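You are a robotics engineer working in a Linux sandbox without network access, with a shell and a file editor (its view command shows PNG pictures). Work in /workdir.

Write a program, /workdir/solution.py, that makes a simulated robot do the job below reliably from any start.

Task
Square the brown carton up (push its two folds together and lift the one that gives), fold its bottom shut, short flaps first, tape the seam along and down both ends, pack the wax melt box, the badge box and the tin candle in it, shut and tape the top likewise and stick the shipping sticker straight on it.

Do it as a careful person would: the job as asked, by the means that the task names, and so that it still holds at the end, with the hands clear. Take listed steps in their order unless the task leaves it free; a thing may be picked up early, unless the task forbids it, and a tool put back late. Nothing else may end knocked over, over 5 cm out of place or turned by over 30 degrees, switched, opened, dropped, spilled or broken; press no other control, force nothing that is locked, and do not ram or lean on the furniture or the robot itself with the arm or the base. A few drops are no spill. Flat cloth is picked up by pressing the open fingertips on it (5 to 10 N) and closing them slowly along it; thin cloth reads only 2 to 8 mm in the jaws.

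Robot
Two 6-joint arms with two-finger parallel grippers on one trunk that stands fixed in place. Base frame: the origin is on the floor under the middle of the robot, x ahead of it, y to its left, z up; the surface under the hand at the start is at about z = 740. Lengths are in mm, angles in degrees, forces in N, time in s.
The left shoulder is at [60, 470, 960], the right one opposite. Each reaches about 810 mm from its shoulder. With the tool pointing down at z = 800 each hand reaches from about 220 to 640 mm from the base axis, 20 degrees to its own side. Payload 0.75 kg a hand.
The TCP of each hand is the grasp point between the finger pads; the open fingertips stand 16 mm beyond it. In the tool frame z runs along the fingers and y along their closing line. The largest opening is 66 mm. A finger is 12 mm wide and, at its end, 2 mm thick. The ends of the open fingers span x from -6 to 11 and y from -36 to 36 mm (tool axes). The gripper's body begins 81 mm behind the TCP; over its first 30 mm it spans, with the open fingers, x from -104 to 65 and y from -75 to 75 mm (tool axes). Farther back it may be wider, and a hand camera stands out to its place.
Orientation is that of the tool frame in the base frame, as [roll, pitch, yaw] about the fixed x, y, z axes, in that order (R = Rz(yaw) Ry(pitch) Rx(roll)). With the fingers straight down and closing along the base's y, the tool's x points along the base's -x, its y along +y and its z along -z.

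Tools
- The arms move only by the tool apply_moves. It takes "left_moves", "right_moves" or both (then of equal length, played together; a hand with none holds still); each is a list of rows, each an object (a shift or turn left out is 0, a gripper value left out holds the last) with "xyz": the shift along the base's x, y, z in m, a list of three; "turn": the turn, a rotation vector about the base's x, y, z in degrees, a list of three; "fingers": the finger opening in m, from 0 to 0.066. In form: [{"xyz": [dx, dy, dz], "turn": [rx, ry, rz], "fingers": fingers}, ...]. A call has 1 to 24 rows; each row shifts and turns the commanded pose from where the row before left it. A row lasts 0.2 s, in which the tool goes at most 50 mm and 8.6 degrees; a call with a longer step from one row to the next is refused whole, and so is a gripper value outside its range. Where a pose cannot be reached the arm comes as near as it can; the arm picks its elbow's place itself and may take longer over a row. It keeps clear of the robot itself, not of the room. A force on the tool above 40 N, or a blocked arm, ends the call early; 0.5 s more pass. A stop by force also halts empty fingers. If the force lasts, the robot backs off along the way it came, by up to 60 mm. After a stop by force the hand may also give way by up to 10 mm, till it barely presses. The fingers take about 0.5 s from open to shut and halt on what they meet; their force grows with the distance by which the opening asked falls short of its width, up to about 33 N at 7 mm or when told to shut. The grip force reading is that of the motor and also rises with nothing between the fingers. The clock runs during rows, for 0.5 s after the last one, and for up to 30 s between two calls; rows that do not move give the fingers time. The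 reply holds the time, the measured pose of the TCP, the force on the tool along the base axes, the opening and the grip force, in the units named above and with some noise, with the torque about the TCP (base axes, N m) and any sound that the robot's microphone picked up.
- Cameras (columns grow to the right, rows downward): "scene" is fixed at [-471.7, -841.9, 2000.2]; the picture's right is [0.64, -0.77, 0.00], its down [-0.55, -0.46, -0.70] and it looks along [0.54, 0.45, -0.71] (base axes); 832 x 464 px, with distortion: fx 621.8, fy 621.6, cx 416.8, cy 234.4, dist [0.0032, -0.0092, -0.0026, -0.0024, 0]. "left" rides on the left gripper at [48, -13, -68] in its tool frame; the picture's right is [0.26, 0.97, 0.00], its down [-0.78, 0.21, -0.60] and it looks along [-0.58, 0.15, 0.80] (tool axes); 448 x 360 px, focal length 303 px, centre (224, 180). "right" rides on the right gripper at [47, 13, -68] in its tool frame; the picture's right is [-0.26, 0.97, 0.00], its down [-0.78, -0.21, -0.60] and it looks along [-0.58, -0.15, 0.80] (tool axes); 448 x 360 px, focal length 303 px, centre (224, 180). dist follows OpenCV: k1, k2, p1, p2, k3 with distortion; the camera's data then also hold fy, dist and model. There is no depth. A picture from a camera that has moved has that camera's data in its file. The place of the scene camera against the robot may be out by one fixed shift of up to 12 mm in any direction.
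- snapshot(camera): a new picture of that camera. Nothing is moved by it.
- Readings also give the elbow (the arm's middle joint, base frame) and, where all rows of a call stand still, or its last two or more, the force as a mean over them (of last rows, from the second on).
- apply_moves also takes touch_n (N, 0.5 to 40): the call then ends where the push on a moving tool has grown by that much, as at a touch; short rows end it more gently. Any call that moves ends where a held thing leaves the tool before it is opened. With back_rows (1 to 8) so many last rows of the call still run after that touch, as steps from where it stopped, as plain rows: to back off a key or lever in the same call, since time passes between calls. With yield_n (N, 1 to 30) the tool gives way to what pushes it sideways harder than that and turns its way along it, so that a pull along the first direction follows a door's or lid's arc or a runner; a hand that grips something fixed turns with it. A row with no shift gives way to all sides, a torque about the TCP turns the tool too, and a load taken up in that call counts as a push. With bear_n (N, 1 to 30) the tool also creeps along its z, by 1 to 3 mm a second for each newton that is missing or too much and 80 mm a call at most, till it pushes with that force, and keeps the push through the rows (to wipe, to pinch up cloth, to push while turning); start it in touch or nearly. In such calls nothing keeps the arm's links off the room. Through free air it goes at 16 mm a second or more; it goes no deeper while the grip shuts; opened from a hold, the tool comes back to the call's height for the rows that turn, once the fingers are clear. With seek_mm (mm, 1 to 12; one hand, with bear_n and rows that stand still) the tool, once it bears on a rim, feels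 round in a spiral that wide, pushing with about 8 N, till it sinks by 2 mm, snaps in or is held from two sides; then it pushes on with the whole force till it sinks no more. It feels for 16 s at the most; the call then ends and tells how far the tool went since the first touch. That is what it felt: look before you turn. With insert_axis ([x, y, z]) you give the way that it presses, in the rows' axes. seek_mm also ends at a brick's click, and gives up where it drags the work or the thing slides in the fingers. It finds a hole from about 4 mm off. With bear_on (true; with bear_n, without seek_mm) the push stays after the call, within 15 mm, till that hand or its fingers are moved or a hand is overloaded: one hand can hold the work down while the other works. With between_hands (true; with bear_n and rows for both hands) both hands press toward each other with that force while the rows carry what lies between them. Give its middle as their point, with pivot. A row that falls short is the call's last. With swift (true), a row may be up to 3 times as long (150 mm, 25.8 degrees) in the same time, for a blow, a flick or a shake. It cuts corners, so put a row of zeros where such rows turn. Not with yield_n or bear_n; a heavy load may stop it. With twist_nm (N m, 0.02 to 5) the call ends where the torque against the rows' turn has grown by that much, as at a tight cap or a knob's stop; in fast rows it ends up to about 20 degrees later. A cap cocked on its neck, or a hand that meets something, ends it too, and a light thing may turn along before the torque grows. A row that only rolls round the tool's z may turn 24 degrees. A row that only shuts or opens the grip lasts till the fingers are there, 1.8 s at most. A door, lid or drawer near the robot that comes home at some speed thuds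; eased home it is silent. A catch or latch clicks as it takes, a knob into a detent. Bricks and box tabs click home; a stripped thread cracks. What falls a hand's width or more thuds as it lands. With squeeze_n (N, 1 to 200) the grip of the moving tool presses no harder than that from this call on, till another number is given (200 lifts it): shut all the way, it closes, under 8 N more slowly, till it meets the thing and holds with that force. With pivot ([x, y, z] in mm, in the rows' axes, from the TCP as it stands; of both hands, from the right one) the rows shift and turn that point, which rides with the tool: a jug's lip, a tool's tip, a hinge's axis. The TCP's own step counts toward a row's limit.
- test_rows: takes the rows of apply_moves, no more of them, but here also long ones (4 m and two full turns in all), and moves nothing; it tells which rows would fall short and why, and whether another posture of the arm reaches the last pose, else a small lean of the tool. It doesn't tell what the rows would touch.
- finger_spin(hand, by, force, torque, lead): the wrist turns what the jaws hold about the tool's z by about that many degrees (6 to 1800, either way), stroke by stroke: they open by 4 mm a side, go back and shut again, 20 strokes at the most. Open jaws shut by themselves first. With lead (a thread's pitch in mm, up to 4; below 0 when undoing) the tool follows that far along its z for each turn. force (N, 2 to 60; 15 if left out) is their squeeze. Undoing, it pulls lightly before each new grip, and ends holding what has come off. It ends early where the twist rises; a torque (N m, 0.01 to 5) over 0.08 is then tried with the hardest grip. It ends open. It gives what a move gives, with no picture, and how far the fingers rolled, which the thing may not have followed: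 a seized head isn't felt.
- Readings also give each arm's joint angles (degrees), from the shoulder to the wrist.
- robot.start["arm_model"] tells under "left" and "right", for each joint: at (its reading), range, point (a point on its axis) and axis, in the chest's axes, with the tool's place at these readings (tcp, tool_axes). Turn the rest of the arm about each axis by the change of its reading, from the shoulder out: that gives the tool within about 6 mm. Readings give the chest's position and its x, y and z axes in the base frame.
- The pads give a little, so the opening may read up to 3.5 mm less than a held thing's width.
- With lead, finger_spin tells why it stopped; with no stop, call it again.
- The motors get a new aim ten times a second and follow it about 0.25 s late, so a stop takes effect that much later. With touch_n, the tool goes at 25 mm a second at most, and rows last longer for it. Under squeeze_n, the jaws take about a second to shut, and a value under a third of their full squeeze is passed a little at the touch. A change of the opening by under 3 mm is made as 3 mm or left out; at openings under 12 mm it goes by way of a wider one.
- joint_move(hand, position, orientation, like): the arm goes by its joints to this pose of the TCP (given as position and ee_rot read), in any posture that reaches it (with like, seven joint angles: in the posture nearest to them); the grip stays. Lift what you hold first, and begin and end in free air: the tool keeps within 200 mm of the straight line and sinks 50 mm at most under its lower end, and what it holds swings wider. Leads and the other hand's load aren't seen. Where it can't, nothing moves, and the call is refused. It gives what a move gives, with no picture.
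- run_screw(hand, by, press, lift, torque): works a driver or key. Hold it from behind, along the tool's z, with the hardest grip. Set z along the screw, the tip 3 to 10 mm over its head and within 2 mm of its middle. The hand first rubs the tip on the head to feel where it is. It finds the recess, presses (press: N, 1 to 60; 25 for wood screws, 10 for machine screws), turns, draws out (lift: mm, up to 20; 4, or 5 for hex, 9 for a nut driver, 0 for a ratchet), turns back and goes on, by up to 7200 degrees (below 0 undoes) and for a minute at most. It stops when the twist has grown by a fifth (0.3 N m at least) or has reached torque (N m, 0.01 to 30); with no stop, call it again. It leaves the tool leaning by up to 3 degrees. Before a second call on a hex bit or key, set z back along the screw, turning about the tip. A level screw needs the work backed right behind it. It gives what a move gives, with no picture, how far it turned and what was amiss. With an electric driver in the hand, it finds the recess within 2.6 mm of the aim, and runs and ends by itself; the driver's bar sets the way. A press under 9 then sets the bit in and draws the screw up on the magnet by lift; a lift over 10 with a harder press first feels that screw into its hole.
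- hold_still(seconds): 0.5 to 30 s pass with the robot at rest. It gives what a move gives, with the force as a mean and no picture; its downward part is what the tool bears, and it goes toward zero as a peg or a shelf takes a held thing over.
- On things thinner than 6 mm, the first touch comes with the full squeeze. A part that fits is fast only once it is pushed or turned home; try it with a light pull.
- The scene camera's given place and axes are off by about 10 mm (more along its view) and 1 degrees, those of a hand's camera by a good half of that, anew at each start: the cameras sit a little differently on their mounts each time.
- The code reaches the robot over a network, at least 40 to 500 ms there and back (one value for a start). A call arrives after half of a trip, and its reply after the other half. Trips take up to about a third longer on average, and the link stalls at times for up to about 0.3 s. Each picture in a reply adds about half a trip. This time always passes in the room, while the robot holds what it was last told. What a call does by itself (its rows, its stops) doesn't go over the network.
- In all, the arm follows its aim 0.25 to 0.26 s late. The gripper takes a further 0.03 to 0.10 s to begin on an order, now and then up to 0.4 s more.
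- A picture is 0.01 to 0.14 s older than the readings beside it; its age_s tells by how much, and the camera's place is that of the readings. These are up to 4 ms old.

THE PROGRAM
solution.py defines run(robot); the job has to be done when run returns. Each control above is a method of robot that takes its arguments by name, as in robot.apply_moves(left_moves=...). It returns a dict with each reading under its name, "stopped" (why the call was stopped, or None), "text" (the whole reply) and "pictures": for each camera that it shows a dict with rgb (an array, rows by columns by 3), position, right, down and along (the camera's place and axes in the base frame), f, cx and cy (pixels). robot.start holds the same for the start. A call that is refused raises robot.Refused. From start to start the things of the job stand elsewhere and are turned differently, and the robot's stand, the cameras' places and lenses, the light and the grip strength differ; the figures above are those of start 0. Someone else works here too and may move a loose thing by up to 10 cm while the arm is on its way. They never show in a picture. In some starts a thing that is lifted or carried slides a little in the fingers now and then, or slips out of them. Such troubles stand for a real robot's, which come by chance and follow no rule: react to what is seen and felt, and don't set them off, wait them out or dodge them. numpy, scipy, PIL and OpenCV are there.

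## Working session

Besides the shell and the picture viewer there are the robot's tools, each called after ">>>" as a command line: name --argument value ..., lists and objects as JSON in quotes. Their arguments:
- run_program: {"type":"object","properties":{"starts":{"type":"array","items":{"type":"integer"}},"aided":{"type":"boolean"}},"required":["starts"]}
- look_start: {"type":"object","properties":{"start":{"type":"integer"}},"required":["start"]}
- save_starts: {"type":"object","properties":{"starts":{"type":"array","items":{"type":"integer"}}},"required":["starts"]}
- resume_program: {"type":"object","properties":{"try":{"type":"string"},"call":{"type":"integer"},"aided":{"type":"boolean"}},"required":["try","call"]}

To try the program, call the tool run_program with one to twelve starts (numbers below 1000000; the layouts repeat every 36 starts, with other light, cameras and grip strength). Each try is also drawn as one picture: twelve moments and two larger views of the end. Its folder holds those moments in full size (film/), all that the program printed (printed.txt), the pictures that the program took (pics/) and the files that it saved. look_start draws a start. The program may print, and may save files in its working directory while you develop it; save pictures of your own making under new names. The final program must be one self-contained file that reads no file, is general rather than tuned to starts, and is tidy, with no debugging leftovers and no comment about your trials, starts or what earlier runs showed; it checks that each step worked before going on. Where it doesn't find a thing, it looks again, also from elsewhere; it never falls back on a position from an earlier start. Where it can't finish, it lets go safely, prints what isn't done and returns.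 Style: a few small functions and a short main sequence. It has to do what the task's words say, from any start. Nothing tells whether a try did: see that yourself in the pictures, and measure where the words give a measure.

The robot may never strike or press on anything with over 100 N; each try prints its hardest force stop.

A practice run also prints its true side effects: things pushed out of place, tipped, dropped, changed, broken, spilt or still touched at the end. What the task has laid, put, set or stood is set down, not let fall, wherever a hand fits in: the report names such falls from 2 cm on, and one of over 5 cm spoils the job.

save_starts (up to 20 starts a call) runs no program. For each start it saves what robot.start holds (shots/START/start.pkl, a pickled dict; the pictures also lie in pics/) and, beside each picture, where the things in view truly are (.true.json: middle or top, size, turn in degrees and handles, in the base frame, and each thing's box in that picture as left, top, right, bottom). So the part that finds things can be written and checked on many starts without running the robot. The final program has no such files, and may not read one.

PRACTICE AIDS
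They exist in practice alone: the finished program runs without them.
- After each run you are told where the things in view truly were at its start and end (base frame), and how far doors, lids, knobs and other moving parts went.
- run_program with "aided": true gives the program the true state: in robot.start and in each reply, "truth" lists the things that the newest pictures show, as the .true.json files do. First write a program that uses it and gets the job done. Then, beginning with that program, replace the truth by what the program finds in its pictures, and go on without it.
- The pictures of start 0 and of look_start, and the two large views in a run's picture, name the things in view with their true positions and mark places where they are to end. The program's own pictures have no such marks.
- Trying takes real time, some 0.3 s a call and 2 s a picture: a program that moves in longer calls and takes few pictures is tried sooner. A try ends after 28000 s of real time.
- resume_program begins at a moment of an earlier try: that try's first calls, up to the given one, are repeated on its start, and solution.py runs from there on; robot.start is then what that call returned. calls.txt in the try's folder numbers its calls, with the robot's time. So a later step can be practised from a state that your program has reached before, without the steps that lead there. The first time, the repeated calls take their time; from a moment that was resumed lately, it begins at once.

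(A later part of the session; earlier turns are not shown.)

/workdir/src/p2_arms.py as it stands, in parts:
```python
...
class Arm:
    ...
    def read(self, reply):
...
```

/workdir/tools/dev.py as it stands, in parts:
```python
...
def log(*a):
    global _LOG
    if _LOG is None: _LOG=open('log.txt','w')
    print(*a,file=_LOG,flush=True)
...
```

>>> run_program --starts '[0,3,8,13,16,24,33]' --aided true

```text
start 0: the program ran to its end; ended at 715 s after 459 calls; force stops 0; side effects: none; picture: runs/082_start0/film.png
truly, at the start (base frame, mm): brown carton middle [358.0, -149.0, 742.0], turned -79.0 degrees; wax melt box middle [340.0, 203.0, 756.0], turned -85.0 degrees; brown carton inside top [314.0, -157.0, 818.0], turned -79.0 degrees; badge box middle [248.0, 177.0, 754.0], turned 1.0 degrees; tin candle middle [279.0, 95.0, 758.0], turned -152.0 degrees; shipping sticker middle [473.0, 146.0, 815.0], turned -103.0 degrees; brown carton left wall middle [352.0, -119.0, 748.0], turned to 2.0 degrees (shut 90.0, open 0.0); brown carton back wall middle [386.0, -296.0, 751.0], turned to 178.0 degrees (shut 90.0, open 0.0); brown carton front top flap middle [445.0, -131.0, 742.0], turned to 0.0 degrees (shut 90.0, open 0.0); brown carton left top flap middle [435.0, -103.0, 748.0], turned to 0.0 degrees (shut 90.0, open 0.0); brown carton front bottom flap middle [270.0, -166.0, 742.0], turned to 0.0 degrees (shut 90.0, open 0.0); brown carton left bottom flap middle [268.0, -135.0, 748.0], turned to 0.0 degrees (shut 90.0, open 0.0); brown carton back top flap middle [474.0, -279.0, 751.0], turned to 0.0 degrees (shut 90.0, open 0.0); brown carton back bottom flap middle [299.0, -313.0, 751.0], turned to 0.0 degrees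 (shut 90.0, open 0.0); label feeder middle [498.0, 141.0, 777.0], turned -103.0 degrees; red tape gun middle [506.0, -491.0, 769.0], turned -8.0 degrees
truly, at the end (base frame, mm): brown carton middle [373.0, -190.0, 866.0], turned -4.0 degrees; wax melt box middle [340.0, 203.0, 756.0], turned -85.0 degrees; brown carton inside top [379.0, -114.0, 911.0], turned -4.0 degrees; badge box middle [248.0, 177.0, 754.0], turned 1.0 degrees; tin candle middle [267.0, 284.0, 758.0], turned -104.0 degrees; shipping sticker middle [473.0, 146.0, 815.0], turned -103.0 degrees; brown carton front bottom flap middle [376.0, -152.0, 917.0], turned to 90.3 degrees (shut 90.0, open 0.0); brown carton back wall middle [391.0, -38.0, 866.0], turned to 92.6 degrees (shut 90.0, open 0.0); label feeder middle [498.0, 141.0, 777.0], turned -103.0 degrees; brown carton left bottom flap middle [313.0, -110.0, 913.0], turned to 90.0 degrees (shut 90.0, open 0.0); brown carton right bottom flap middle [451.0, -117.0, 913.0], turned to 90.0 degrees (shut 90.0, open 0.0); brown carton back bottom flap middle [388.0, -76.0, 917.0], turned to 90.3 degrees (shut 90.0, open 0.0); brown carton front top flap middle [373.0, -189.0, 778.0], turned to 1.6 degrees (shut 90.0, open 0.0); brown carton left wall middle [276.0, -106.0, 866.0], turned to 87.4 degrees (shut 90.0, open 0.0); brown carton right wall middle [489.0, -122.0, 866.0], turned to 87.4 degrees (shut 90.0, open 0.0); red tape gun middle [412.0, -664.0, 769.0], turned 6.0 degrees
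truly, parts that move: brown carton left wall turns from 90 (shut) to 0 (open) degrees: 2 at the start, 2 to 135 on the way, 87.4 at the end; brown carton back wall turns from 90 (shut) to 0 (open) degrees: 178 at the start, 45 to 178 on the way, 92.6 at the end; brown carton front top flap turns from 90 (shut) to 0 (open) degrees: 0 at the start, -1.5 to 2.9 on the way, 1.6 at the end; brown carton left top flap turns from 90 (shut) to 0 (open) degrees: 0 at the start, 0 to 0 on the way, 0 at the end; brown carton front bottom flap turns from 90 (shut) to 0 (open) degrees: 0 at the start, -3.8 to 90.3 on the way, 90.3 at the end; brown carton left bottom flap turns from 90 (shut) to 0 (open) degrees: 0 at the start, 0 to 145.4 on the way, 90 at the end; brown carton back top flap turns from 90 (shut) to 0 (open) degrees: 0 at the start, 0 to 2 on the way, 2 at the end; brown carton back bottom flap turns from 90 (shut) to 0 (open) degrees: 0 at the start, -12.6 to 90.3 on the way, 90.3 at the end
FAILED tape_bottom

start 3: the program ran to its end; ended at 899 s after 538 calls; force stops 0; side effects: none; picture: runs/082_start3/film.png
truly, at the start (base frame, mm): brown carton middle [343.0, -178.0, 742.0], turned -91.0 degrees; wax melt box middle [413.0, -15.0, 756.0], turned -174.0 degrees; brown carton inside top [299.0, -178.0, 818.0], turned -91.0 degrees; badge box middle [245.0, 126.0, 754.0], turned 93.0 degrees; tin candle middle [282.0, -3.0, 758.0], turned -97.0 degrees; shipping sticker middle [327.0, 218.0, 815.0], turned -94.0 degrees; label feeder middle [353.0, 216.0, 777.0], turned -94.0 degrees; brown carton left wall middle [344.0, -148.0, 748.0], turned to 2.0 degrees (shut 90.0, open 0.0); brown carton left top flap middle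 [429.0, -149.0, 748.0], turned to 0.0 degrees (shut 90.0, open 0.0); brown carton front top flap middle [432.0, -179.0, 742.0], turned to 0.0 degrees (shut 90.0, open 0.0); brown carton back wall middle [342.0, -328.0, 751.0], turned to 178.0 degrees (shut 90.0, open 0.0); brown carton left bottom flap middle [259.0, -147.0, 748.0], turned to 0.0 degrees (shut 90.0, open 0.0); brown carton front bottom flap middle [254.0, -177.0, 742.0], turned to 0.0 degrees (shut 90.0, open 0.0); brown carton back top flap middle [431.0, -329.0, 751.0], turned to 0.0 degrees (shut 90.0, open 0.0); brown carton back bottom flap middle [253.0, -327.0, 751.0], turned to 0.0 degrees (shut 90.0, open 0.0); leaflet middle [637.0, -120.0, 873.0], turned -100.0 degrees
truly, at the end (base frame, mm): brown carton middle [368.0, -191.0, 866.0], turned -4.0 degrees; wax melt box middle [476.0, 321.0, 756.0], turned 90.0 degrees; brown carton inside top [373.0, -115.0, 911.0], turned -4.0 degrees; badge box middle [262.0, 360.0, 754.0], turned 0.0 degrees; tin candle middle [373.0, 360.0, 758.0], turned 63.0 degrees; shipping sticker middle [327.0, 218.0, 815.0], turned -94.0 degrees; label feeder middle [353.0, 216.0, 777.0], turned -94.0 degrees; brown carton front bottom flap middle [371.0, -153.0, 917.0], turned to 90.2 degrees (shut 90.0, open 0.0); brown carton left bottom flap middle [308.0, -112.0, 913.0], turned to 90.0 degrees (shut 90.0, open 0.0); brown carton right bottom flap middle [445.0, -118.0, 913.0], turned to 90.0 degrees (shut 90.0, open 0.0); brown carton back wall middle [385.0, -38.0, 866.0], turned to 92.5 degrees (shut 90.0, open 0.0); brown carton back bottom flap middle [382.0, -76.0, 917.0], turned to 90.3 degrees (shut 90.0, open 0.0); brown carton front top flap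 middle [368.0, -190.0, 778.0], turned to 1.6 degrees (shut 90.0, open 0.0); brown carton right wall middle [483.0, -122.0, 866.0], turned to 87.5 degrees (shut 90.0, open 0.0); brown carton left wall middle [270.0, -107.0, 866.0], turned to 87.5 degrees (shut 90.0, open 0.0); brown carton back top flap middle [385.0, -39.0, 778.0], turned to 0.4 degrees (shut 90.0, open 0.0)
truly, parts that move: brown carton left wall turns from 90 (shut) to 0 (open) degrees: 2 at the start, 2 to 135 on the way, 87.5 at the end; brown carton left top flap turns from 90 (shut) to 0 (open) degrees: 0 at the start, 0 to 0 on the way, 0 at the end; brown carton front top flap turns from 90 (shut) to 0 (open) degrees: 0 at the start, -0.9 to 2 on the way, 1.6 at the end; brown carton back wall turns from 90 (shut) to 0 (open) degrees: 178 at the start, 45 to 178 on the way, 92.5 at the end; brown carton left bottom flap turns from 90 (shut) to 0 (open) degrees: 0 at the start, 0 to 145 on the way, 90 at the end; brown carton front bottom flap turns from 90 (shut) to 0 (open) degrees: 0 at the start, -0.8 to 90.3 on the way, 90.2 at the end; brown carton back top flap turns from 90 (shut) to 0 (open) degrees: 0 at the start, -2.9 to 3.1 on the way, 0.4 at the end; brown carton back bottom flap turns from 90 (shut) to 0 (open) degrees: 0 at the start, -13 to 90.3 on the way, 90.3 at the end
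FAILED tape_bottom

start 8: the program ran to its end; ended at 235 s after 171 calls; force stops 0; side effects: none; picture: runs/082_start8/film.png
truly, at the start (base frame, mm): brown carton middle [281.0, -245.0, 742.0], turned -84.0 degrees; wax melt box middle [231.0, -18.0, 756.0], turned -91.0 degrees; brown carton inside top [237.0, -250.0, 818.0], turned -84.0 degrees; badge box middle [350.0, 1.0, 754.0], turned -128.0 degrees; tin candle middle [363.0, 108.0, 758.0], turned -67.0 degrees; shipping sticker middle [471.0, -11.0, 815.0], turned -96.0 degrees; brown carton back wall middle [298.0, -394.0, 751.0], turned to 178.0 degrees (shut 90.0, open 0.0); brown carton back top flap middle [386.0, -385.0, 751.0], turned to 0.0 degrees (shut 90.0, open 0.0); label feeder middle [497.0, -14.0, 777.0], turned -96.0 degrees; brown carton back bottom flap middle [210.0, -404.0, 751.0], turned to 0.0 degrees (shut 90.0, open 0.0); red tape gun middle [334.0, -598.0, 769.0], turned 23.0 degrees; brown carton front top flap middle [370.0, -236.0, 742.0], turned to 0.0 degrees (shut 90.0, open 0.0); brown carton left wall middle [278.0, -215.0, 748.0], turned to 2.0 degrees (shut 90.0, open 0.0); brown carton front bottom flap middle [193.0, -255.0, 742.0], turned to 0.0 degrees (shut 90.0, open 0.0); brown carton left top flap middle [363.0, -206.0, 748.0], turned to 0.0 degrees (shut 90.0, open 0.0); brown carton left bottom flap middle [194.0, -225.0, 748.0], turned to 0.0 degrees (shut 90.0, open 0.0)
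truly, at the end (base frame, mm): brown carton middle [281.0, -245.0, 742.0], turned -84.0 degrees; wax melt box middle [231.0, -18.0, 756.0], turned -91.0 degrees; brown carton inside top [237.0, -250.0, 818.0], turned -84.0 degrees; badge box middle [350.0, 1.0, 754.0], turned -128.0 degrees; tin candle middle [372.0, 186.0, 758.0], turned 100.0 degrees; shipping sticker middle [471.0, -11.0, 815.0], turned -96.0 degrees; brown carton back top flap middle [386.0, -385.0, 751.0], turned to 0.0 degrees (shut 90.0, open 0.0); brown carton back wall middle [298.0, -394.0, 751.0], turned to 178.0 degrees (shut 90.0, open 0.0); brown carton back bottom flap middle [210.0, -404.0, 751.0], turned to 0.0 degrees (shut 90.0, open 0.0); brown carton front top flap middle [370.0, -236.0, 742.0], turned to 0.0 degrees (shut 90.0, open 0.0); brown carton left top flap middle [363.0, -206.0, 748.0], turned to 0.0 degrees (shut 90.0, open 0.0); brown carton left wall middle [278.0, -215.0, 748.0], turned to 2.0 degrees (shut 90.0, open 0.0); brown carton front bottom flap middle [193.0, -255.0, 742.0], turned to 0.0 degrees (shut 90.0, open 0.0); red tape gun middle [413.0, -646.0, 769.0], turned 6.0 degrees; brown carton left bottom flap middle [194.0, -225.0, 748.0], turned to 0.0 degrees (shut 90.0, open 0.0); leaflet middle [685.0, -359.0, 873.0], turned -100.0 degrees
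truly, parts that move: brown carton back wall turns from 90 (shut) to 0 (open) degrees: 178 at the start, 178 to 178 on the way, 178 at the end; brown carton back top flap turns from 90 (shut) to 0 (open) degrees: 0 at the start, 0 to 0 on the way, 0 at the end; brown carton back bottom flap turns from 90 (shut) to 0 (open) degrees: 0 at the start, 0 to 0 on the way, 0 at the end; brown carton front top flap turns from 90 (shut) to 0 (open) degrees: 0 at the start, 0 to 0 on the way, 0 at the end; brown carton left wall turns from 90 (shut) to 0 (open) degrees: 2 at the start, 2 to 2 on the way, 2 at the end; brown carton front bottom flap turns from 90 (shut) to 0 (open) degrees: 0 at the start, 0 to 0 on the way, 0 at the end; brown carton left top flap turns from 90 (shut) to 0 (open) degrees: 0 at the start, 0 to 0 on the way, 0 at the end; brown carton left bottom flap turns from 90 (shut) to 0 (open) degrees: 0 at the start, 0 to 0 on the way, 0 at the end
FAILED clear_the_bench

start 13: the program ran to its end; ended at 886 s after 573 calls; force stops 0; side effects: none; picture: runs/082_start13/film.png
truly, at the start (base frame, mm): brown carton middle [367.0, -212.0, 742.0], turned -113.0 degrees; wax melt box middle [371.0, -26.0, 756.0], turned -81.0 degrees; brown carton inside top [326.0, -195.0, 818.0], turned -113.0 degrees; badge box middle [269.0, 108.0, 754.0], turned 114.0 degrees; tin candle middle [261.0, -5.0, 758.0], turned -42.0 degrees; shipping sticker middle [510.0, 2.0, 815.0], turned -88.0 degrees; brown carton back top flap middle [392.0, -384.0, 751.0], turned to 0.0 degrees (shut 90.0, open 0.0); brown carton front top flap middle [449.0, -246.0, 742.0], turned to 0.0 degrees (shut 90.0, open 0.0); brown carton left top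 flap middle [457.0, -217.0, 748.0], turned to 0.0 degrees (shut 90.0, open 0.0); label feeder middle [536.0, 4.0, 777.0], turned -88.0 degrees; brown carton back wall middle [310.0, -350.0, 751.0], turned to 178.0 degrees (shut 90.0, open 0.0); brown carton left wall middle [379.0, -184.0, 748.0], turned to 2.0 degrees (shut 90.0, open 0.0); brown carton left bottom flap middle [300.0, -152.0, 748.0], turned to 0.0 degrees (shut 90.0, open 0.0); red tape gun middle [443.0, -577.0, 769.0], turned 20.0 degrees; brown carton front bottom flap middle [285.0, -178.0, 742.0], turned to 0.0 degrees (shut 90.0, open 0.0); brown carton back bottom flap middle [228.0, -316.0, 751.0], turned to 0.0 degrees (shut 90.0, open 0.0)
truly, at the end (base frame, mm): brown carton middle [371.0, -239.0, 866.0], turned -3.0 degrees; wax melt box middle [439.0, 259.0, 756.0], turned -44.0 degrees; brown carton inside top [375.0, -163.0, 911.0], turned -3.0 degrees; badge box middle [265.0, 188.0, 754.0], turned -180.0 degrees; tin candle middle [369.0, 191.0, 758.0], turned 128.0 degrees; shipping sticker middle [510.0, 2.0, 815.0], turned -88.0 degrees; brown carton front bottom flap middle [373.0, -201.0, 917.0], turned to 90.2 degrees (shut 90.0, open 0.0); brown carton left bottom flap middle [309.0, -161.0, 913.0], turned to 90.0 degrees (shut 90.0, open 0.0); brown carton right bottom flap middle [447.0, -165.0, 913.0], turned to 90.0 degrees (shut 90.0, open 0.0); brown carton back bottom flap middle [383.0, -124.0, 917.0], turned to 90.3 degrees (shut 90.0, open 0.0); brown carton front top flap middle [371.0, -238.0, 778.0], turned to 1.6 degrees (shut 90.0, open 0.0); brown carton left wall middle [271.0, -157.0, 866.0], turned to 87.5 degrees (shut 90.0, open 0.0); brown carton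 right wall middle [485.0, -168.0, 866.0], turned to 87.5 degrees (shut 90.0, open 0.0); brown carton back wall middle [385.0, -86.0, 866.0], turned to 92.5 degrees (shut 90.0, open 0.0); brown carton left top flap middle [271.0, -157.0, 782.0], turned to -0.0 degrees (shut 90.0, open 0.0); red tape gun middle [452.0, -659.0, 769.0], turned 4.0 degrees
truly, parts that move: brown carton back top flap turns from 90 (shut) to 0 (open) degrees: 0 at the start, -0.4 to 2.4 on the way, 0.6 at the end; brown carton front top flap turns from 90 (shut) to 0 (open) degrees: 0 at the start, -0.1 to 2.9 on the way, 1.6 at the end; brown carton left top flap turns from 90 (shut) to 0 (open) degrees: 0 at the start, 0 to 0 on the way, -0 at the end; brown carton back wall turns from 90 (shut) to 0 (open) degrees: 178 at the start, 45 to 178 on the way, 92.5 at the end; brown carton left wall turns from 90 (shut) to 0 (open) degrees: 2 at the start, 2 to 135 on the way, 87.5 at the end; brown carton left bottom flap turns from 90 (shut) to 0 (open) degrees: 0 at the start, 0 to 143.9 on the way, 90 at the end; brown carton front bottom flap turns from 90 (shut) to 0 (open) degrees: 0 at the start, 0 to 90.3 on the way, 90.2 at the end; brown carton back bottom flap turns from 90 (shut) to 0 (open) degrees: 0 at the start, -12.3 to 90.3 on the way, 90.3 at the end
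FAILED tape_bottom

start 16: the program ran to its end; ended at 744 s after 496 calls; force stops 0; side effects: none; picture: runs/082_start16/film.png
truly, at the start (base frame, mm): wax melt box middle [335.0, 282.0, 756.0], turned -83.0 degrees; brown carton inside top [238.0, -100.0, 818.0], turned -71.0 degrees; badge box middle [244.0, 172.0, 754.0], turned -5.0 degrees; tin candle middle [469.0, 73.0, 758.0], turned -172.0 degrees; shipping sticker middle [463.0, 225.0, 815.0], turned -97.0 degrees; brown carton back wall middle [328.0, -228.0, 751.0], turned to 178.0 degrees (shut 90.0, open 0.0); brown carton left wall middle [270.0, -57.0, 748.0], turned to 2.0 degrees (shut 90.0, open 0.0); brown carton front top flap middle [364.0, -57.0, 742.0], turned to 0.0 degrees (shut 90.0, open 0.0); brown carton left top flap middle [351.0, -30.0, 748.0], turned to 0.0 degrees (shut 90.0, open 0.0); brown carton back top flap middle [412.0, -199.0, 751.0], turned to 0.0 degrees (shut 90.0, open 0.0); brown carton front bottom flap middle [196.0, -114.0, 742.0], turned to 0.0 degrees (shut 90.0, open 0.0); brown carton left bottom flap middle [190.0, -84.0, 748.0], turned to 0.0 degrees (shut 90.0, open 0.0); brown carton back bottom flap middle [244.0, -256.0, 751.0], turned to 0.0 degrees (shut 90.0, open 0.0); label feeder middle [489.0, 222.0, 777.0], turned -97.0 degrees; red tape gun middle [430.0, -467.0, 769.0], turned -7.0 degrees; leaflet middle [731.0, -63.0, 873.0], turned -92.0 degrees
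truly, at the end (base frame, mm): brown carton middle [282.0, -152.0, 866.0], turned -5.0 degrees; wax melt box middle [335.0, 282.0, 756.0], turned -83.0 degrees; brown carton inside top [289.0, -76.0, 911.0], turned -5.0 degrees; badge box middle [244.0, 172.0, 754.0], turned -5.0 degrees; tin candle middle [477.0, 361.0, 758.0], turned -17.0 degrees; shipping sticker middle [463.0, 225.0, 815.0], turned -97.0 degrees; brown carton back wall middle [301.0, 1.0, 866.0], turned to 92.0 degrees (shut 90.0, open 0.0); brown carton back bottom flap middle [297.0, -38.0, 917.0], turned to 90.2 degrees (shut 90.0, open 0.0); label feeder middle [489.0, 222.0, 777.0], turned -97.0 degrees; brown carton front bottom flap middle [285.0, -114.0, 917.0], turned to 90.3 degrees (shut 90.0, open 0.0); brown carton right bottom flap middle [360.0, -81.0, 913.0], turned to 90.0 degrees (shut 90.0, open 0.0); brown carton left bottom flap middle [223.0, -71.0, 913.0], turned to 90.0 degrees (shut 90.0, open 0.0); brown carton right wall middle [398.0, -85.0, 866.0], turned to 88.0 degrees (shut 90.0, open 0.0); red tape gun middle [425.0, -646.0, 769.0], turned 7.0 degrees; brown carton front top flap middle [282.0, -153.0, 778.0], turned to -1.3 degrees (shut 90.0, open 0.0); brown carton left wall middle [185.0, -66.0, 866.0], turned to 88.0 degrees (shut 90.0, open 0.0)
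truly, parts that move: brown carton back wall turns from 90 (shut) to 0 (open) degrees: 178 at the start, 45 to 178 on the way, 92 at the end; brown carton left wall turns from 90 (shut) to 0 (open) degrees: 2 at the start, 2 to 135 on the way, 88 at the end; brown carton front top flap turns from 90 (shut) to 0 (open) degrees: 0 at the start, -9.2 to 1.3 on the way, -1.3 at the end; brown carton left top flap turns from 90 (shut) to 0 (open) degrees: 0 at the start, 0 to 0.8 on the way, 0.8 at the end; brown carton back top flap turns from 90 (shut) to 0 (open) degrees: 0 at the start, -0.7 to 3.8 on the way, 1.4 at the end; brown carton front bottom flap turns from 90 (shut) to 0 (open) degrees: 0 at the start, -0.7 to 90.3 on the way, 90.3 at the end; brown carton left bottom flap turns from 90 (shut) to 0 (open) degrees: 0 at the start, 0 to 144.4 on the way, 90 at the end; brown carton back bottom flap turns from 90 (shut) to 0 (open) degrees: 0 at the start, -12.6 to 90.3 on the way, 90.2 at the end
FAILED flare

start 24: the program ran to its end; ended at 8 s after 5 calls; force stops 0; side effects: none; picture: runs/082_start24/film.png
truly, at the start (base frame, mm): brown carton middle [446.0, -269.0, 742.0], turned -83.0 degrees; wax melt box middle [330.0, -53.0, 756.0], turned 80.0 degrees; brown carton inside top [402.0, -275.0, 818.0], turned -83.0 degrees; badge box middle [289.0, 175.0, 754.0], turned 50.0 degrees; tin candle middle [234.0, 43.0, 758.0], turned 156.0 degrees; shipping sticker middle [387.0, 119.0, 815.0], turned -96.0 degrees; label feeder middle [413.0, 117.0, 777.0], turned -96.0 degrees; brown carton left bottom flap middle [358.0, -250.0, 748.0], turned to 0.0 degrees (shut 90.0, open 0.0); brown carton front bottom flap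 middle [358.0, -280.0, 742.0], turned to 0.0 degrees (shut 90.0, open 0.0); brown carton left wall middle [442.0, -239.0, 748.0], turned to 2.0 degrees (shut 90.0, open 0.0); brown carton back bottom flap middle [376.0, -429.0, 751.0], turned to 0.0 degrees (shut 90.0, open 0.0); brown carton left top flap middle [527.0, -229.0, 748.0], turned to 0.0 degrees (shut 90.0, open 0.0); brown carton back wall middle [464.0, -418.0, 751.0], turned to 178.0 degrees (shut 90.0, open 0.0); brown carton front top flap middle [534.0, -258.0, 742.0], turned to 0.0 degrees (shut 90.0, open 0.0); brown carton right bottom flap middle [384.0, -458.0, 744.0], turned to -0.0 degrees (shut 90.0, open 0.0); brown carton right wall middle [468.0, -448.0, 744.0], turned to 2.0 degrees (shut 90.0, open 0.0)
truly, at the end (base frame, mm): brown carton middle [446.0, -269.0, 742.0], turned -83.0 degrees; wax melt box middle [330.0, -53.0, 756.0], turned 80.0 degrees; brown carton inside top [402.0, -275.0, 818.0], turned -83.0 degrees; badge box middle [289.0, 175.0, 754.0], turned 50.0 degrees; tin candle middle [234.0, 43.0, 758.0], turned 156.0 degrees; shipping sticker middle [387.0, 119.0, 815.0], turned -96.0 degrees; brown carton back bottom flap middle [376.0, -429.0, 751.0], turned to 0.0 degrees (shut 90.0, open 0.0); brown carton right bottom flap middle [384.0, -458.0, 744.0], turned to -0.0 degrees (shut 90.0, open 0.0); label feeder middle [413.0, 117.0, 777.0], turned -96.0 degrees; red tape gun middle [406.0, -620.0, 769.0], turned -3.0 degrees; brown carton back wall middle [464.0, -418.0, 751.0], turned to 178.0 degrees (shut 90.0, open 0.0); brown carton right wall middle [468.0, -448.0, 744.0], turned to 2.0 degrees (shut 90.0, open 0.0); brown carton back top flap middle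 [553.0, -407.0, 751.0], turned to 0.0 degrees (shut 90.0, open 0.0); brown carton front bottom flap middle [358.0, -280.0, 742.0], turned to 0.0 degrees (shut 90.0, open 0.0); brown carton right top flap middle [552.0, -437.0, 744.0], turned to -0.0 degrees (shut 90.0, open 0.0); brown carton left bottom flap middle [358.0, -250.0, 748.0], turned to 0.0 degrees (shut 90.0, open 0.0)
truly, parts that move: brown carton left bottom flap turns from 90 (shut) to 0 (open) degrees: 0 at the start, 0 to 0 on the way, 0 at the end; brown carton front bottom flap turns from 90 (shut) to 0 (open) degrees: 0 at the start, 0 to 0 on the way, 0 at the end; brown carton left wall turns from 90 (shut) to 0 (open) degrees: 2 at the start, 2 to 2 on the way, 2 at the end; brown carton back bottom flap turns from 90 (shut) to 0 (open) degrees: 0 at the start, 0 to 0 on the way, 0 at the end; brown carton left top flap turns from 90 (shut) to 0 (open) degrees: 0 at the start, 0 to 0 on the way, 0 at the end; brown carton back wall turns from 90 (shut) to 0 (open) degrees: 178 at the start, 178 to 178 on the way, 178 at the end; brown carton front top flap turns from 90 (shut) to 0 (open) degrees: 0 at the start, 0 to 0 on the way, 0 at the end; brown carton right bottom flap turns from 90 (shut) to 0 (open) degrees: -0 at the start, -0 to -0 on the way, -0 at the end
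FAILED find_everything

start 33: the program ran to its end; ended at 908 s after 711 calls; force stops 0; side effects: none; picture: runs/082_start33/film.png
truly, at the start (base frame, mm): brown carton middle [469.0, -5.0, 742.0], turned -90.0 degrees; wax melt box middle [469.0, 180.0, 756.0], turned 0.0 degrees; brown carton inside top [424.0, -5.0, 818.0], turned -90.0 degrees; badge box middle [612.0, 133.0, 754.0], turned 179.0 degrees; tin candle middle [457.0, 272.0, 758.0], turned 40.0 degrees; shipping sticker middle [554.0, 290.0, 815.0], turned -90.0 degrees; brown carton front bottom flap middle [380.0, -5.0, 742.0], turned to 0.0 degrees (shut 90.0, open 0.0); brown carton back bottom flap middle [380.0, -155.0, 751.0], turned to 0.0 degrees (shut 90.0, open 0.0); brown carton left bottom flap middle [384.0, 25.0, 748.0], turned to 0.0 degrees (shut 90.0, open 0.0); label feeder middle [580.0, 290.0, 777.0], turned -90.0 degrees; brown carton right bottom flap middle [384.0, -185.0, 744.0], turned to -0.0 degrees (shut 90.0, open 0.0); brown carton left wall middle [469.0, 25.0, 748.0], turned to 2.0 degrees (shut 90.0, open 0.0); brown carton back wall middle [469.0, -155.0, 751.0], turned to 178.0 degrees (shut 90.0, open 0.0); brown carton right wall middle [469.0, -185.0, 744.0], turned to 2.0 degrees (shut 90.0, open 0.0); brown carton left top flap middle [554.0, 25.0, 748.0], turned to 0.0 degrees (shut 90.0, open 0.0); brown carton front top flap middle [558.0, -5.0, 742.0], turned to 0.0 degrees (shut 90.0, open 0.0)
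truly, at the end (base frame, mm): brown carton middle [334.0, -129.0, 866.0], turned -27.0 degrees; wax melt box middle [469.0, 180.0, 756.0], turned 0.0 degrees; badge box middle [373.0, 255.0, 754.0], turned 90.0 degrees; tin candle middle [457.0, 272.0, 758.0], turned 40.0 degrees; shipping sticker middle [554.0, 290.0, 815.0], turned -90.0 degrees; brown carton back bottom flap middle [387.0, -18.0, 940.0], turned to 53.3 degrees (shut 90.0, open 0.0); brown carton back wall middle [401.0, 10.0, 866.0], turned to 89.1 degrees (shut 90.0, open 0.0); brown carton left bottom flap middle [306.0, -28.0, 915.0], turned to 87.9 degrees (shut 90.0, open 0.0); brown carton front bottom flap middle [348.0, -101.0, 940.0], turned to 53.3 degrees (shut 90.0, open 0.0); brown carton right bottom flap middle [429.0, -91.0, 914.0], turned to 88.8 degrees (shut 90.0, open 0.0); brown carton right wall middle [463.0, -107.0, 866.0], turned to 90.9 degrees (shut 90.0, open 0.0); red tape gun middle [455.0, -651.0, 767.0], turned 128.0 degrees; label feeder middle [580.0, 290.0, 777.0], turned -90.0 degrees; brown carton front top flap middle [334.0, -128.0, 778.0], turned to 1.0 degrees (shut 90.0, open 0.0); brown carton right top flap middle [463.0, -107.0, 782.0], turned to 0.0 degrees (shut 90.0, open 0.0)
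truly, parts that move: brown carton front bottom flap turns from 90 (shut) to 0 (open) degrees: 0 at the start, 0 to 90.3 on the way, 53.3 at the end; brown carton back bottom flap turns from 90 (shut) to 0 (open) degrees: 0 at the start, -10.7 to 90.3 on the way, 53.3 at the end; brown carton left bottom flap turns from 90 (shut) to 0 (open) degrees: 0 at the start, 0 to 145 on the way, 87.9 at the end; brown carton right bottom flap turns from 90 (shut) to 0 (open) degrees: -0 at the start, -0 to 146.5 on the way, 88.8 at the end; brown carton left wall turns from 90 (shut) to 0 (open) degrees: 2 at the start, 2 to 135 on the way, 90.9 at the end; brown carton back wall turns from 90 (shut) to 0 (open) degrees: 178 at the start, 45 to 178 on the way, 89.1 at the end; brown carton right wall turns from 90 (shut) to 0 (open) degrees: 2 at the start, 2 to 135 on the way, 90.9 at the end; brown carton left top flap turns from 90 (shut) to 0 (open) degrees: 0 at the start, 0 to 0 on the way, -0 at the end
FAILED tape_bottom
```

```bash
cd /workdir; tail -12 runs/082_start24/log.txt | cut -c1-160; echo; for s in 0 3 13 16; do echo "-- $s"; W=175 tools/st 082_start$s tape_bottom 'taped|hold:|TROUBLE'; done
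```

```text
==== FAILED ine 557, in cost
    pixels = misses(errors)[0] * np.sqrt(weights)[:, None]
             ~~~~~~^^^^^^^^
  File "solution.py", line 552, in misses
    spots = triangulate(origins, np.einsum("nij,nj->ni", axes, local), spot, weights)
  File "solution.py", line 528, in triangulate
    left, right = np.zeros((spot.max() + 1, 3, 3)), np.zeros((spot.max() + 1, 3, 1))
                            ~~~~~~~~^^
    return umr_maximum(a, axis, None, out, keepdims, initial, where)
ValueError: zero-size array to reduction operation maximum which has no identity


-- 0
## taped False 0 0 0 0 0 0 0 0 0 0 0 0 0 0 0 0 0 0 0 0 0 0 0 0 0 0 heard 0 0 []
## hold: roller nominal 135.5 4.7 -21.9 fit 133.0 12.5 -19.9 turn -8.2 1.8 -1.1 true ('137.9 9.0 -19.3', '1.2 2.5 -0.6')
## TROUBLE a move was stopped: out of reach
## TROUBLE a move was stopped: out of reach
## TROUBLE a move was stopped: out of reach
## taped False 0 9 9 9 9 9 8 8 9 9 9 9 9 9 9 9 9 9 9 9 9 9 9 9 9 9 heard 14 1 []
## TROUBLE a move was stopped: stopped in row 20 (right hand): the held thing left the tool; the commanded pose is now the measured one
## taped False 0 9 9 9 9 9 8 8 9 9 9 9 9 9 9 9 9 9 9 9 9 9 9 9 9 9 heard 14 1 []
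## hold: roller nominal 137.7 1.4 -19.3 fit 141.2 8.0 -20.1 turn -0.4 -0.0 -0.2 true ('138.2 -0.4 -18.2', '0.2 0.6 -1.2')
## TROUBLE a move was stopped: stopped in row 20 (right hand): the held thing left the tool; the commanded pose is now the measured one
-- 3
## taped False 0 0 0 0 0 0 0 0 0 0 0 0 0 0 0 0 0 0 0 0 0 0 0 0 0 0 heard 0 0 []
## hold: roller nominal 135.6 0.6 -22.6 fit 134.5 18.6 -22.7 turn -0.6 4.2 -0.1 true ('135.2 8.3 -22.2', '0.2 3.2 -0.3')
## taped False 9 9 9 9 8 8 8 8 8 9 9 9 9 9 9 9 9 9 9 9 9 9 9 9 9 9 heard 0 1 []
## hold: roller nominal 135.8 3.1 -18.3 fit 134.5 29.9 -17.6 turn -0.4 6.4 -0.1 true ('136.1 16.7 -17.4', '-0.9 4.9 -0.1')
## TROUBLE a move was stopped: out of reach
## TROUBLE a move was stopped: out of reach
## TROUBLE a move was stopped: out of reach
## taped False 9 9 9 9 9 9 8 8 8 9 9 9 9 9 9 9 9 9 9 9 9 9 9 9 9 9 heard 14 1 []
## hold: roller nominal 136.2 -0.5 -22.1 fit 135.3 12.5 -20.9 turn -0.9 2.5 -0.1 true ('135.5 0.7 -20.5', '-0.4 1.3 -0.3')
## TROUBLE a move was stopped: out of reach
-- 13
## taped False 0 0 0 0 0 0 0 0 0 0 0 0 0 0 0 0 0 0 0 0 0 0 0 0 0 0 heard 0 0 []
## hold: roller nominal 138.0 0.5 -23.3 fit 140.4 14.8 -20.4 turn -0.4 2.6 1.4 true ('137.1 16.3 -19.3', '-1.6 3.2 -0.4')
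## taped False 9 9 9 9 9 9 9 9 9 9 9 9 9 9 9 9 9 9 9 9 9 9 9 9 9 9 heard 0 0 []
## hold: roller nominal 136.1 2.8 -22.6 fit 136.9 17.5 -21.6 turn -0.9 2.9 0.7 true ('135.8 18.6 -20.3', '-1.4 3.2 -0.2')
## taped False 9 9 9 9 9 9 9 9 9 9 9 9 9 9 9 9 9 9 9 9 9 9 9 9 9 9 heard 0 1 []
## hold: roller nominal 136.1 4.0 -18.0 fit 133.4 21.6 -14.2 turn -0.7 2.8 0.1 true ('133.6 20.7 -13.4', '-2.4 3.0 -0.7')
## TROUBLE it did not work
-- 16
## taped False 0 0 0 0 0 0 0 0 0 0 0 0 0 0 0 0 0 0 0 0 0 0 0 0 0 0 heard 0 0 []
## hold: roller nominal 133.8 2.0 -19.0 fit 132.2 9.4 -14.7 turn 0.1 2.5 0.5 true ('132.7 4.7 -14.7', '-0.9 3.2 0.1')
## taped True 9 9 9 9 9 9 9 9 9 9 9 9 9 9 9 9 9 9 9 9 9 9 9 9 9 9 heard 0 1 []
```

```bash
cd /workdir; W=150 tools/st 082_start8 clear_the_bench | sed -n '5,40p' | cut -c1-150; python3 - <<'E'
import cv2,glob,numpy as np
ims=[]
for s in (0,3,13,16):
    L=[l for l in open(f'/workdir/runs/082_start{s}/log.txt') if 'see_carton' in l and ' 90 90 90 90' in l]
    for l in (L[0],L[-1] if s!=16 else L[1]):
        n=int(l.split('[')[1].split(']')[0]); i=cv2.imread(f'/workdir/runs/082_start{s}/v{n}_scene.png')[130:330,320:540]; i=cv2.resize(i,None,fx=1.5,fy=1.5,interpolation=cv2.INTER_CUBIC); cv2.putText(i,f'{s}:{n}',(3,14),0,.5,(0,0,255),1); ims.append(i)
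cv2.imwrite('/workdir/view/a.png',np.vstack([np.hstack(ims[:4]),np.hstack(ims[4:])]))
E
```

```text
## [64] find tin candle 364.2 110.7 -30.6 8.2 | true ([363.0, 108.0, 758.0], -67.0, 0)
## [68] carry tin candle 362.6 109.5 -56.3 8.8 | true ([363.0, 108.0, 758.0], -67.0, 0)
## [81] find tin candle 370.9 187.5 -168.0 8.2 | true ([372.0, 186.0, 758.0], 100.0, 0)
## [84] find wax melt box 228.9 -19.0 90.1 7.1 | true ([231.0, -18.0, 756.0], -91.0, 0)
## [88] carry wax melt box 229.2 -16.1 91.2 7.1 | true ([231.0, -18.0, 756.0], -91.0, 0)
! left hand out of reach, approached as far as the arm can: row 1 (row 1: the arm would meet the robot's body; short by 12.0 mm and 0.0 degrees)
## TROUBLE a move was stopped: out of reach
! right hand out of reach, approached as far as the arm can: row 2 (row 2: joint 5 at its end (1 is at the shoulder); short by 7.0 mm and 0.0 degrees)
## TROUBLE a move was stopped: out of reach
## [105] find wax melt box 229.1 -19.1 89.6 6.6 | true ([231.0, -18.0, 756.0], -91.0, 0)
## [109] carry wax melt box 228.5 -16.7 89.7 7.8 | true ([231.0, -18.0, 756.0], -91.0, 0)
! left hand out of reach, approached as far as the arm can: row 1 (row 1: the arm would meet the robot's body; short by 14.0 mm and 0.0 degrees)
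## TROUBLE a move was stopped: out of reach
## [122] find wax melt box 229.4 -19.3 89.6 6.4 | true ([231.0, -18.0, 756.0], -91.0, 0)
## [126] carry wax melt box 228.4 -16.4 89.8 8.1 | true ([231.0, -18.0, 756.0], -91.0, 0)
! left hand out of reach, approached as far as the arm can: row 1 (row 1: the arm would meet the robot's body; short by 14.0 mm and 0.0 degrees)
## TROUBLE a move was stopped: out of reach
## [139] find wax melt box 229.2 -19.4 89.6 6.5 | true ([231.0, -18.0, 756.0], -91.0, 0)
## [143] carry wax melt box 228.3 -16.3 89.7 8.0 | true ([231.0, -18.0, 756.0], -91.0, 0)
! left hand out of reach, approached as far as the arm can: row 1 (row 1: the arm would meet the robot's body; short by 14.0 mm and 0.0 degrees)
## TROUBLE a move was stopped: out of reach
## [156] find wax melt box 229.0 -19.4 89.6 6.6 | true ([231.0, -18.0, 756.0], -91.0, 0)
## [160] carry wax melt box 228.7 -16.2 89.6 8.7 | true ([231.0, -18.0, 756.0], -91.0, 0)
! left hand out of reach, approached as far as the arm can: row 1 (row 1: the arm would meet the robot's body; short by 15.0 mm and 0.0 degrees)
## TROUBLE a move was stopped: out of reach
## TROUBLE a move was stopped: out of reach
==== FAILED Traceback (most recent call last):Traceback (most recent call last):
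  File "<stdin>", line 5, in <module>
IndexError: list index out of range
```

View /workdir/view/a.png

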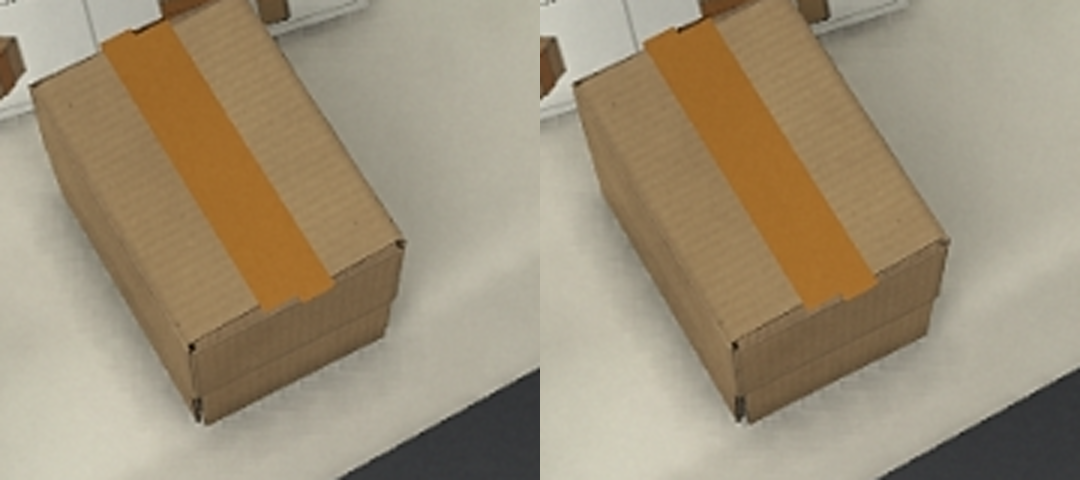

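```bash
cd /workdir; python3 - <<'E'
import cv2,glob,numpy as np
ims=[]
for s in (0,3,13,16):
    T=open(f'/workdir/runs/082_start{s}/log.txt').read().split('\n')
    L=[T[k-1] for k,l in enumerate(T) if '## taped' in l and '9 9 9' in l]
    for l in (L[0],L[-1]):
        n=int(l.split('[')[1].split(']')[0]); i=cv2.imread(f'/workdir/runs/082_start{s}/v{n}_scene.png')[130:330,320:540]; i=cv2.resize(i,None,fx=1.4,fy=1.4,interpolation=cv2.INTER_CUBIC); cv2.putText(i,f'{s}:{n}',(3,14),0,.5,(0,0,255),1); ims.append(i)
cv2.imwrite('/workdir/view/a.png',np.vstack([np.hstack(ims[:4]),np.hstack(ims[4:])]))
E
cat > tools/rl <<'E'
#!/bin/bash
# rl RUN STEP: compact roller log
W=300 /workdir/tools/st $1 $2 'roller -?[0-9]+ -?[0-9]+ -?[0-9]+ op|!|## hold' | python3 -c "
import sys,re
for l in sys.stdin:
    m=re.match(r'\[(\d+)\] (\S+).* P (\S+) \S+ (\S+) Mz (\S+) roller (\S+) (\S+) (\S+) op (\S+) q (.*)',l)
    if m: print(' | %s %s,%s,%s P%s/%s M%s'%(m[1],m[6],m[7],m[8],m[3],m[4],m[5])+(' op'+m[9] if abs(float(m[9])-22)>1 else ''),end='')
    elif 'heard' in l and 'reach' not in l: print(' <'+l.split('heard: ')[1].strip().replace('rip','R').replace(', ','')+'>',end='')
    else: print('\n'+l.strip()[:190])
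"; echo
E
chmod +x tools/rl; tools/rl 082_start0 tape_bottom | head -12; echo; tools/rl 082_start13 tape_bottom | head -5
```

```text
 | 266 135,4,-22 P0/0 M0.10
## hold: roller nominal 135.5 4.7 -21.9 fit 133.0 12.5 -19.9 turn -8.2 1.8 -1.1 true ('137.9 9.0 -19.3', '1.2 2.5 -0.6')
 | 274 132,1,-51 P0/0 M0.09 <R> | 275 118,4,-50 P-4/0 M-0.26 | 276 116,3,-50 P-7/0 M-0.52 | 277 114,1,-51 P-9/0 M-0.57 | 278 113,2,-51 P-10/0 M-0.66 | 279 111,2,-51 P-11/0 M-0.74 <R> | 280 108,2,-40 P-11/0 M-0.76 | 281 107,2,-25 P-11/0 M-0.72 <R> | 282 107,1,-12 P-12/0 M-0.68 <R> | 283 104,4,0 P-13/0 M-0.62 | 284 101,6,4 P-13/0 M-0.77 | 285 105,-6,8 P-5/-1 M-0.02 | 286 107,-9,16 P-1/0 M0.24 | 287 101,-7,18 P0/0 M0.17 | 288 103,-10,11 P0/-7 M-0.17 | 289 103,-10,9 P0/-11 M-0.48 | 290 99,-10,9 P0/-11 M-0.72 <R> | 291 70,8,11 P0/-11 M-0.34 <R> | 295 44,4,10 P0/-11 M-0.35 <RR> | 296 15,3,9 P0/-11 M-0.36 <RR> | 297 -19,2,8 P0/-11 M-0.24 <R> | 298 -51,1,7 P0/-11 M-0.27 <RR> | 299 -79,-1,6 P0/-11 M-0.40 <R> | 300 -94,-1,6 P0/-11 M-0.36 | 301 -107,0,5 P0/-11 M-0.24
! right hand out of reach, approached as far as the arm can: row 2 (row 2: joint 4 at its end (1 is at the shoulder); short by 6.0 mm and 1.0 degrees)
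 | 302 -109,2,5 P0/0 M-0.17
! right hand out of reach, approached as far as the arm can: row 1 (row 1: joint 4 at its end (1 is at the shoulder); short by 10.0 mm and 1.0 degrees)
 | 303 -111,2,5 P0/0 M-0.29
! right hand out of reach, approached as far as the arm can: row 3 (row 3: joint 4 at its end (1 is at the shoulder); short by 8.0 mm and 1.0 degrees)
 | 304 -123,3,36 P0/0 M0.26 <snap> | 311 155,-166,70 P0/0 M0.14 | 312 157,-167,-6 P0/0 M0.11 | 313 86,-446,-121 P0/0 M0.15 | 314 95,-490,-126 P0/0 M0.20 | 315 110,-531,-132 P0/0 M0.23 | 316 128,-566,-137 P0/0 M0.25 | 317 149,-593,-142 P0/0 M0.25 | 318 170,-609,-140 P0/0 M0.24 | 319 190,-615,-138 P0/0 M0.26 | 320 205,-612,-138 P0/0 M0.19 | 321 215,-601,-138 P0/0 M0.19 | 322 220,-584,-136 P0/0 M0.06 | 323 215,-562,-138 P0/0 M0.13
! stopped in row 20 (right hand): the held thing left the tool; the commanded pose is now the measured one
 | 346 195,-613,-148 P0/0 M-0.03 op0.0 | 381 137,1,-20 P0/0 M0.11
## hold: roller nominal 137.7 1.4 -19.3 fit 141.2 8.0 -20.1 turn -0.4 -0.0 -0.2 true ('138.2 -0.4 -18.2', '0.2 0.6 -1.2')

 | 291 138,0,-23 P0/0 M0.09
## hold: roller nominal 138.0 0.5 -23.3 fit 140.4 14.8 -20.4 turn -0.4 2.6 1.4 true ('137.1 16.3 -19.3', '-1.6 3.2 -0.4')
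 | 299 133,-1,-51 P0/0 M0.11 | 300 123,1,-49 P-4/0 M-0.30 | 301 120,1,-49 P-7/0 M-0.51 <R> | 302 118,1,-51 P-9/0 M-0.64 | 303 116,1,-51 P-10/0 M-0.60 | 304 115,1,-52 P-11/0 M-0.69 | 305 111,3,-42 P-12/0 M-0.68 <R> | 306 109,3,-26 P-12/0 M-0.70 <R> | 307 106,2,-14 P-13/0 M-0.69 | 308 102,2,-3 P-14/0 M-0.70 <R> | 309 113,-6,5 P-5/-1 M-0.20 | 310 109,-5,15 P-1/0 M0.19 | 311 102,-3,17 P0/0 M0.17 | 312 103,-7,13 P0/-7 M-0.13 | 313 101,-7,12 P0/-11 M-0.46 | 314 85,-3,12 P0/-11 M-0.41 <R> | 315 70,0,12 P0/-11 M-0.37 <R> | 319 45,1,12 P0/-11 M-0.38 <RR> | 320 15,0,11 P0/-11 M-0.53 <RR> | 321 -17,2,10 P0/-11 M-0.36 <RR> | 322 -48,1,10 P0/-11 M-0.39 <RR> | 323 -78,0,10 P0/-11 M-0.33 | 324 -93,0,10 P0/-11 M-0.47 <R> | 325 -103,0,9 P0/-11 M-0.46 | 326 -121,0,2 P0/-6 M0.26 | 327 -128,3,2 P0/-1 M0.27 | 328 -126,4,-7 P1/0 M0.30 | 329 -121,0,-13 P4/0 M0.54 | 330 -119,-1,-14 P7/0 M0.70 | 331 -117,-3,-15 P9/0 M0.71 | 332 -115,-2,-15 P10/0 M0.77 | 333 -112,-1,-14 P11/0 M0.80 | 334 -107,-2,-21 P12/0 M0.79 | 335 -106,-2,-24 P13/0 M0.81 | 336 -105,-2,-24 P14/0 M0.82 op23.1 <R> | 337 -101,-1,-32 P15/0 M0.86 op23.4 | 338 -100,-2,-43 P15/0 M0.83 op23.8 <snap> | 339 -98,1,-50 P16/0 M0.88 op23.8 | 340 -101,2,-46 P8/0 M0.27 op23.8 | 341 -100,1,-46 P8/0 M0.29 op23.8 | 342 -102,3,-45 P8/0 M0.32 op23.8 | 343 -104,1,-45 P8/0 M0.36 op23.8 | 344 -105,3,-43 P8/0 M0.41 op23.8 | 345 -109,3,-44 P8/0 M0.48 op23.8 | 346 -113,5,-44 P8/0 M0.59 op23.8 | 347 -114,3,-42 P8/0 M0.68 op23.8 | 348 -133,3,-38 P0/0 M0.14 | 349 -136,2,61 P0/0 M0.20 | 356 149,-171,60 P0/0 M0.11 | 357 151,-171,-16 P0/0 M0.09 | 358 86,-384,-131 P0/0 M0.11 | 359 95,-430,-138 P0/0 M0.23 | 360 110,-471,-143 P0/0 M0.23 | 361 130,-507,-147 P0/0 M0.25 | 362 150,-536,-152 P0/0 M0.25 | 363 173,-553,-150 P0/0 M0.22 | 364 193,-560,-146 P0/0 M0.24 | 365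 212,-557,-142 P0/0 M0.15 | 366 223,-546,-140 P0/0 M0.04 | 367 227,-528,-140 P0/0 M0.14 | 368 223,-503,-144 P0/0 M0.02 | 389 135,3,-23 P0/0 M0.13
## hold: roller nominal 136.1 2.8 -22.6 fit 136.9 17.5 -21.6 turn -0.9 2.9 0.7 true ('135.8 18.6 -20.3', '-1.4 3.2 -0.2')
 | 397 132,0,-51 P0/0 M0.11 | 398 121,1,-50 P-4/0 M-0.33 | 399 119,2,-51 P-7/0 M-0.44 <R> | 400 116,2,-51 P-9/0 M-0.63 | 401 114,2,-52 P-10/0 M-0.66 | 402 113,1,-52 P-11/0 M-0.68 | 403 110,2,-42 P-12/0 M-0.65 | 404 108,3,-42 P-13/0 M-0.67 | 405 107,2,-41 P-14/0 M-0.72 <R> | 406 104,1,-28 P-14/0 M-0.63 | 407 103,0,-27 P-15/0 M-0.74 <R> | 408 99,3,-16 P-16/0 M-0.74 op23.1 | 409 97,2,-7 P-16/0 M-0.70 op23.1 | 410 111,-6,6 P-5/-1 M-0.11 | 411 108,-7,14 P-1/0 M0.19 | 412 101,-5,16 P0/0 M0.19 <R> | 413 101,-7,12 P0/-7 M-0.10 | 414 98,-7,12 P0/-11 M-0.49 | 415 85,-3,11 P0/-11 M-0.41 <R> | 416 69,0,11 P0/-11 M-0.40 <R> | 420 45,1,11 P0/-11 M-0.40 <RR> | 421 13,1,10 P0/-11 M-0.34 <RR> | 422 -17,1,9 P0/-11 M-0.38 <RR> | 423 -50,0,9 P0/-11 M-0.39 <R> | 424 -79,0,8 P0/-11 M-0.43 <R> | 425 -93,0,8 P0/-11 M-0.37 <R> | 426 -103,0,8 P0/-11 M-0.44 | 427 -122,1,2 P0/-6 M0.25 | 428 -130,3,3 P0/-1 M0.27 | 429 -126,3,-6 P1/0 M0.30 | 430 -122,1,-13 P4/0 M0.57 | 431 -119,-1,-10 P7/0 M0.74 | 432 -117,-2,-14 P8/0 M0.76 | 433 -117,-2,-16 P9/0 M0.79 | 434 -114,-3,-16 P11/0 M0.85 | 435 -110,-1,-22 P11/0 M0.78 | 436 -109,-1,-22 P12/0 M0.79 | 437 -108,-2,-23 P13/0 M0.80 <R> | 438 -106,-2,-23 P15/0 M0.86 op23.1 | 439 -103,-1,-32 P15/0 M0.82 op23.4 <R> | 440 -103,-1,-32 P16/0 M0.87 op23.4 | 441 -100,-1,-43 P17/0 M0.91 op23.8 | 442 -99,0,-51 P17/0 M0.86 op23.8 | 443 -100,1,-47 P9/0 M0.28 op23.8 | 444 -100,2,-46 P9/0 M0.28 op23.8 | 445 -102,2,-46 P9/0 M0.36 op23.8 | 446 -105,2,-46 P9/0 M0.38 op23.8 | 447 -106,3,-44 P9/0 M0.46 op23.8 | 448 -109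,4,-44 P9/0 M0.44 op23.8 | 449 -112,4,-44 P9/0 M0.63 op23.8 | 450 -115,4,-43 P9/0 M0.71 op23.8 | 451 -133,4,-39 P0/0 M0.16 <snap> | 452 -138,2,59 P0/0 M0.19 | 459 149,-169,59 P0/0 M0.12 | 460 150,-170,-18 P0/0 M0.12 | 461 93,-384,-133 P0/0 M0.14 | 462 98,-430,-140 P0/0 M0.19 | 463 112,-473,-144 P0/0 M0.22 | 464 131,-510,-148 P0/0 M0.24 | 465 152,-539,-154 P0/0 M0.29 | 466 174,-558,-150 P0/0 M0.25 | 467 196,-565,-147 P0/0 M0.17 | 468 214,-564,-142 P0/0 M0.09 | 469 225,-554,-141 P0/0 M0.10 | 470 230,-538,-140 P0/0 M0.10 | 471 227,-514,-145 P0/0 M0.11 | 492 135,4,-18 P0/0 M0.12[ WARN:0@0.028] global loadsave.cpp:275 findDecoder imread_('/workdir/runs/082_start0/v354_scene.png'): can't open/read file: check file path/integrity
Traceback (most recent call last):
  File "<stdin>", line 7, in <module>
TypeError: 'NoneType' object is not subscriptable
```

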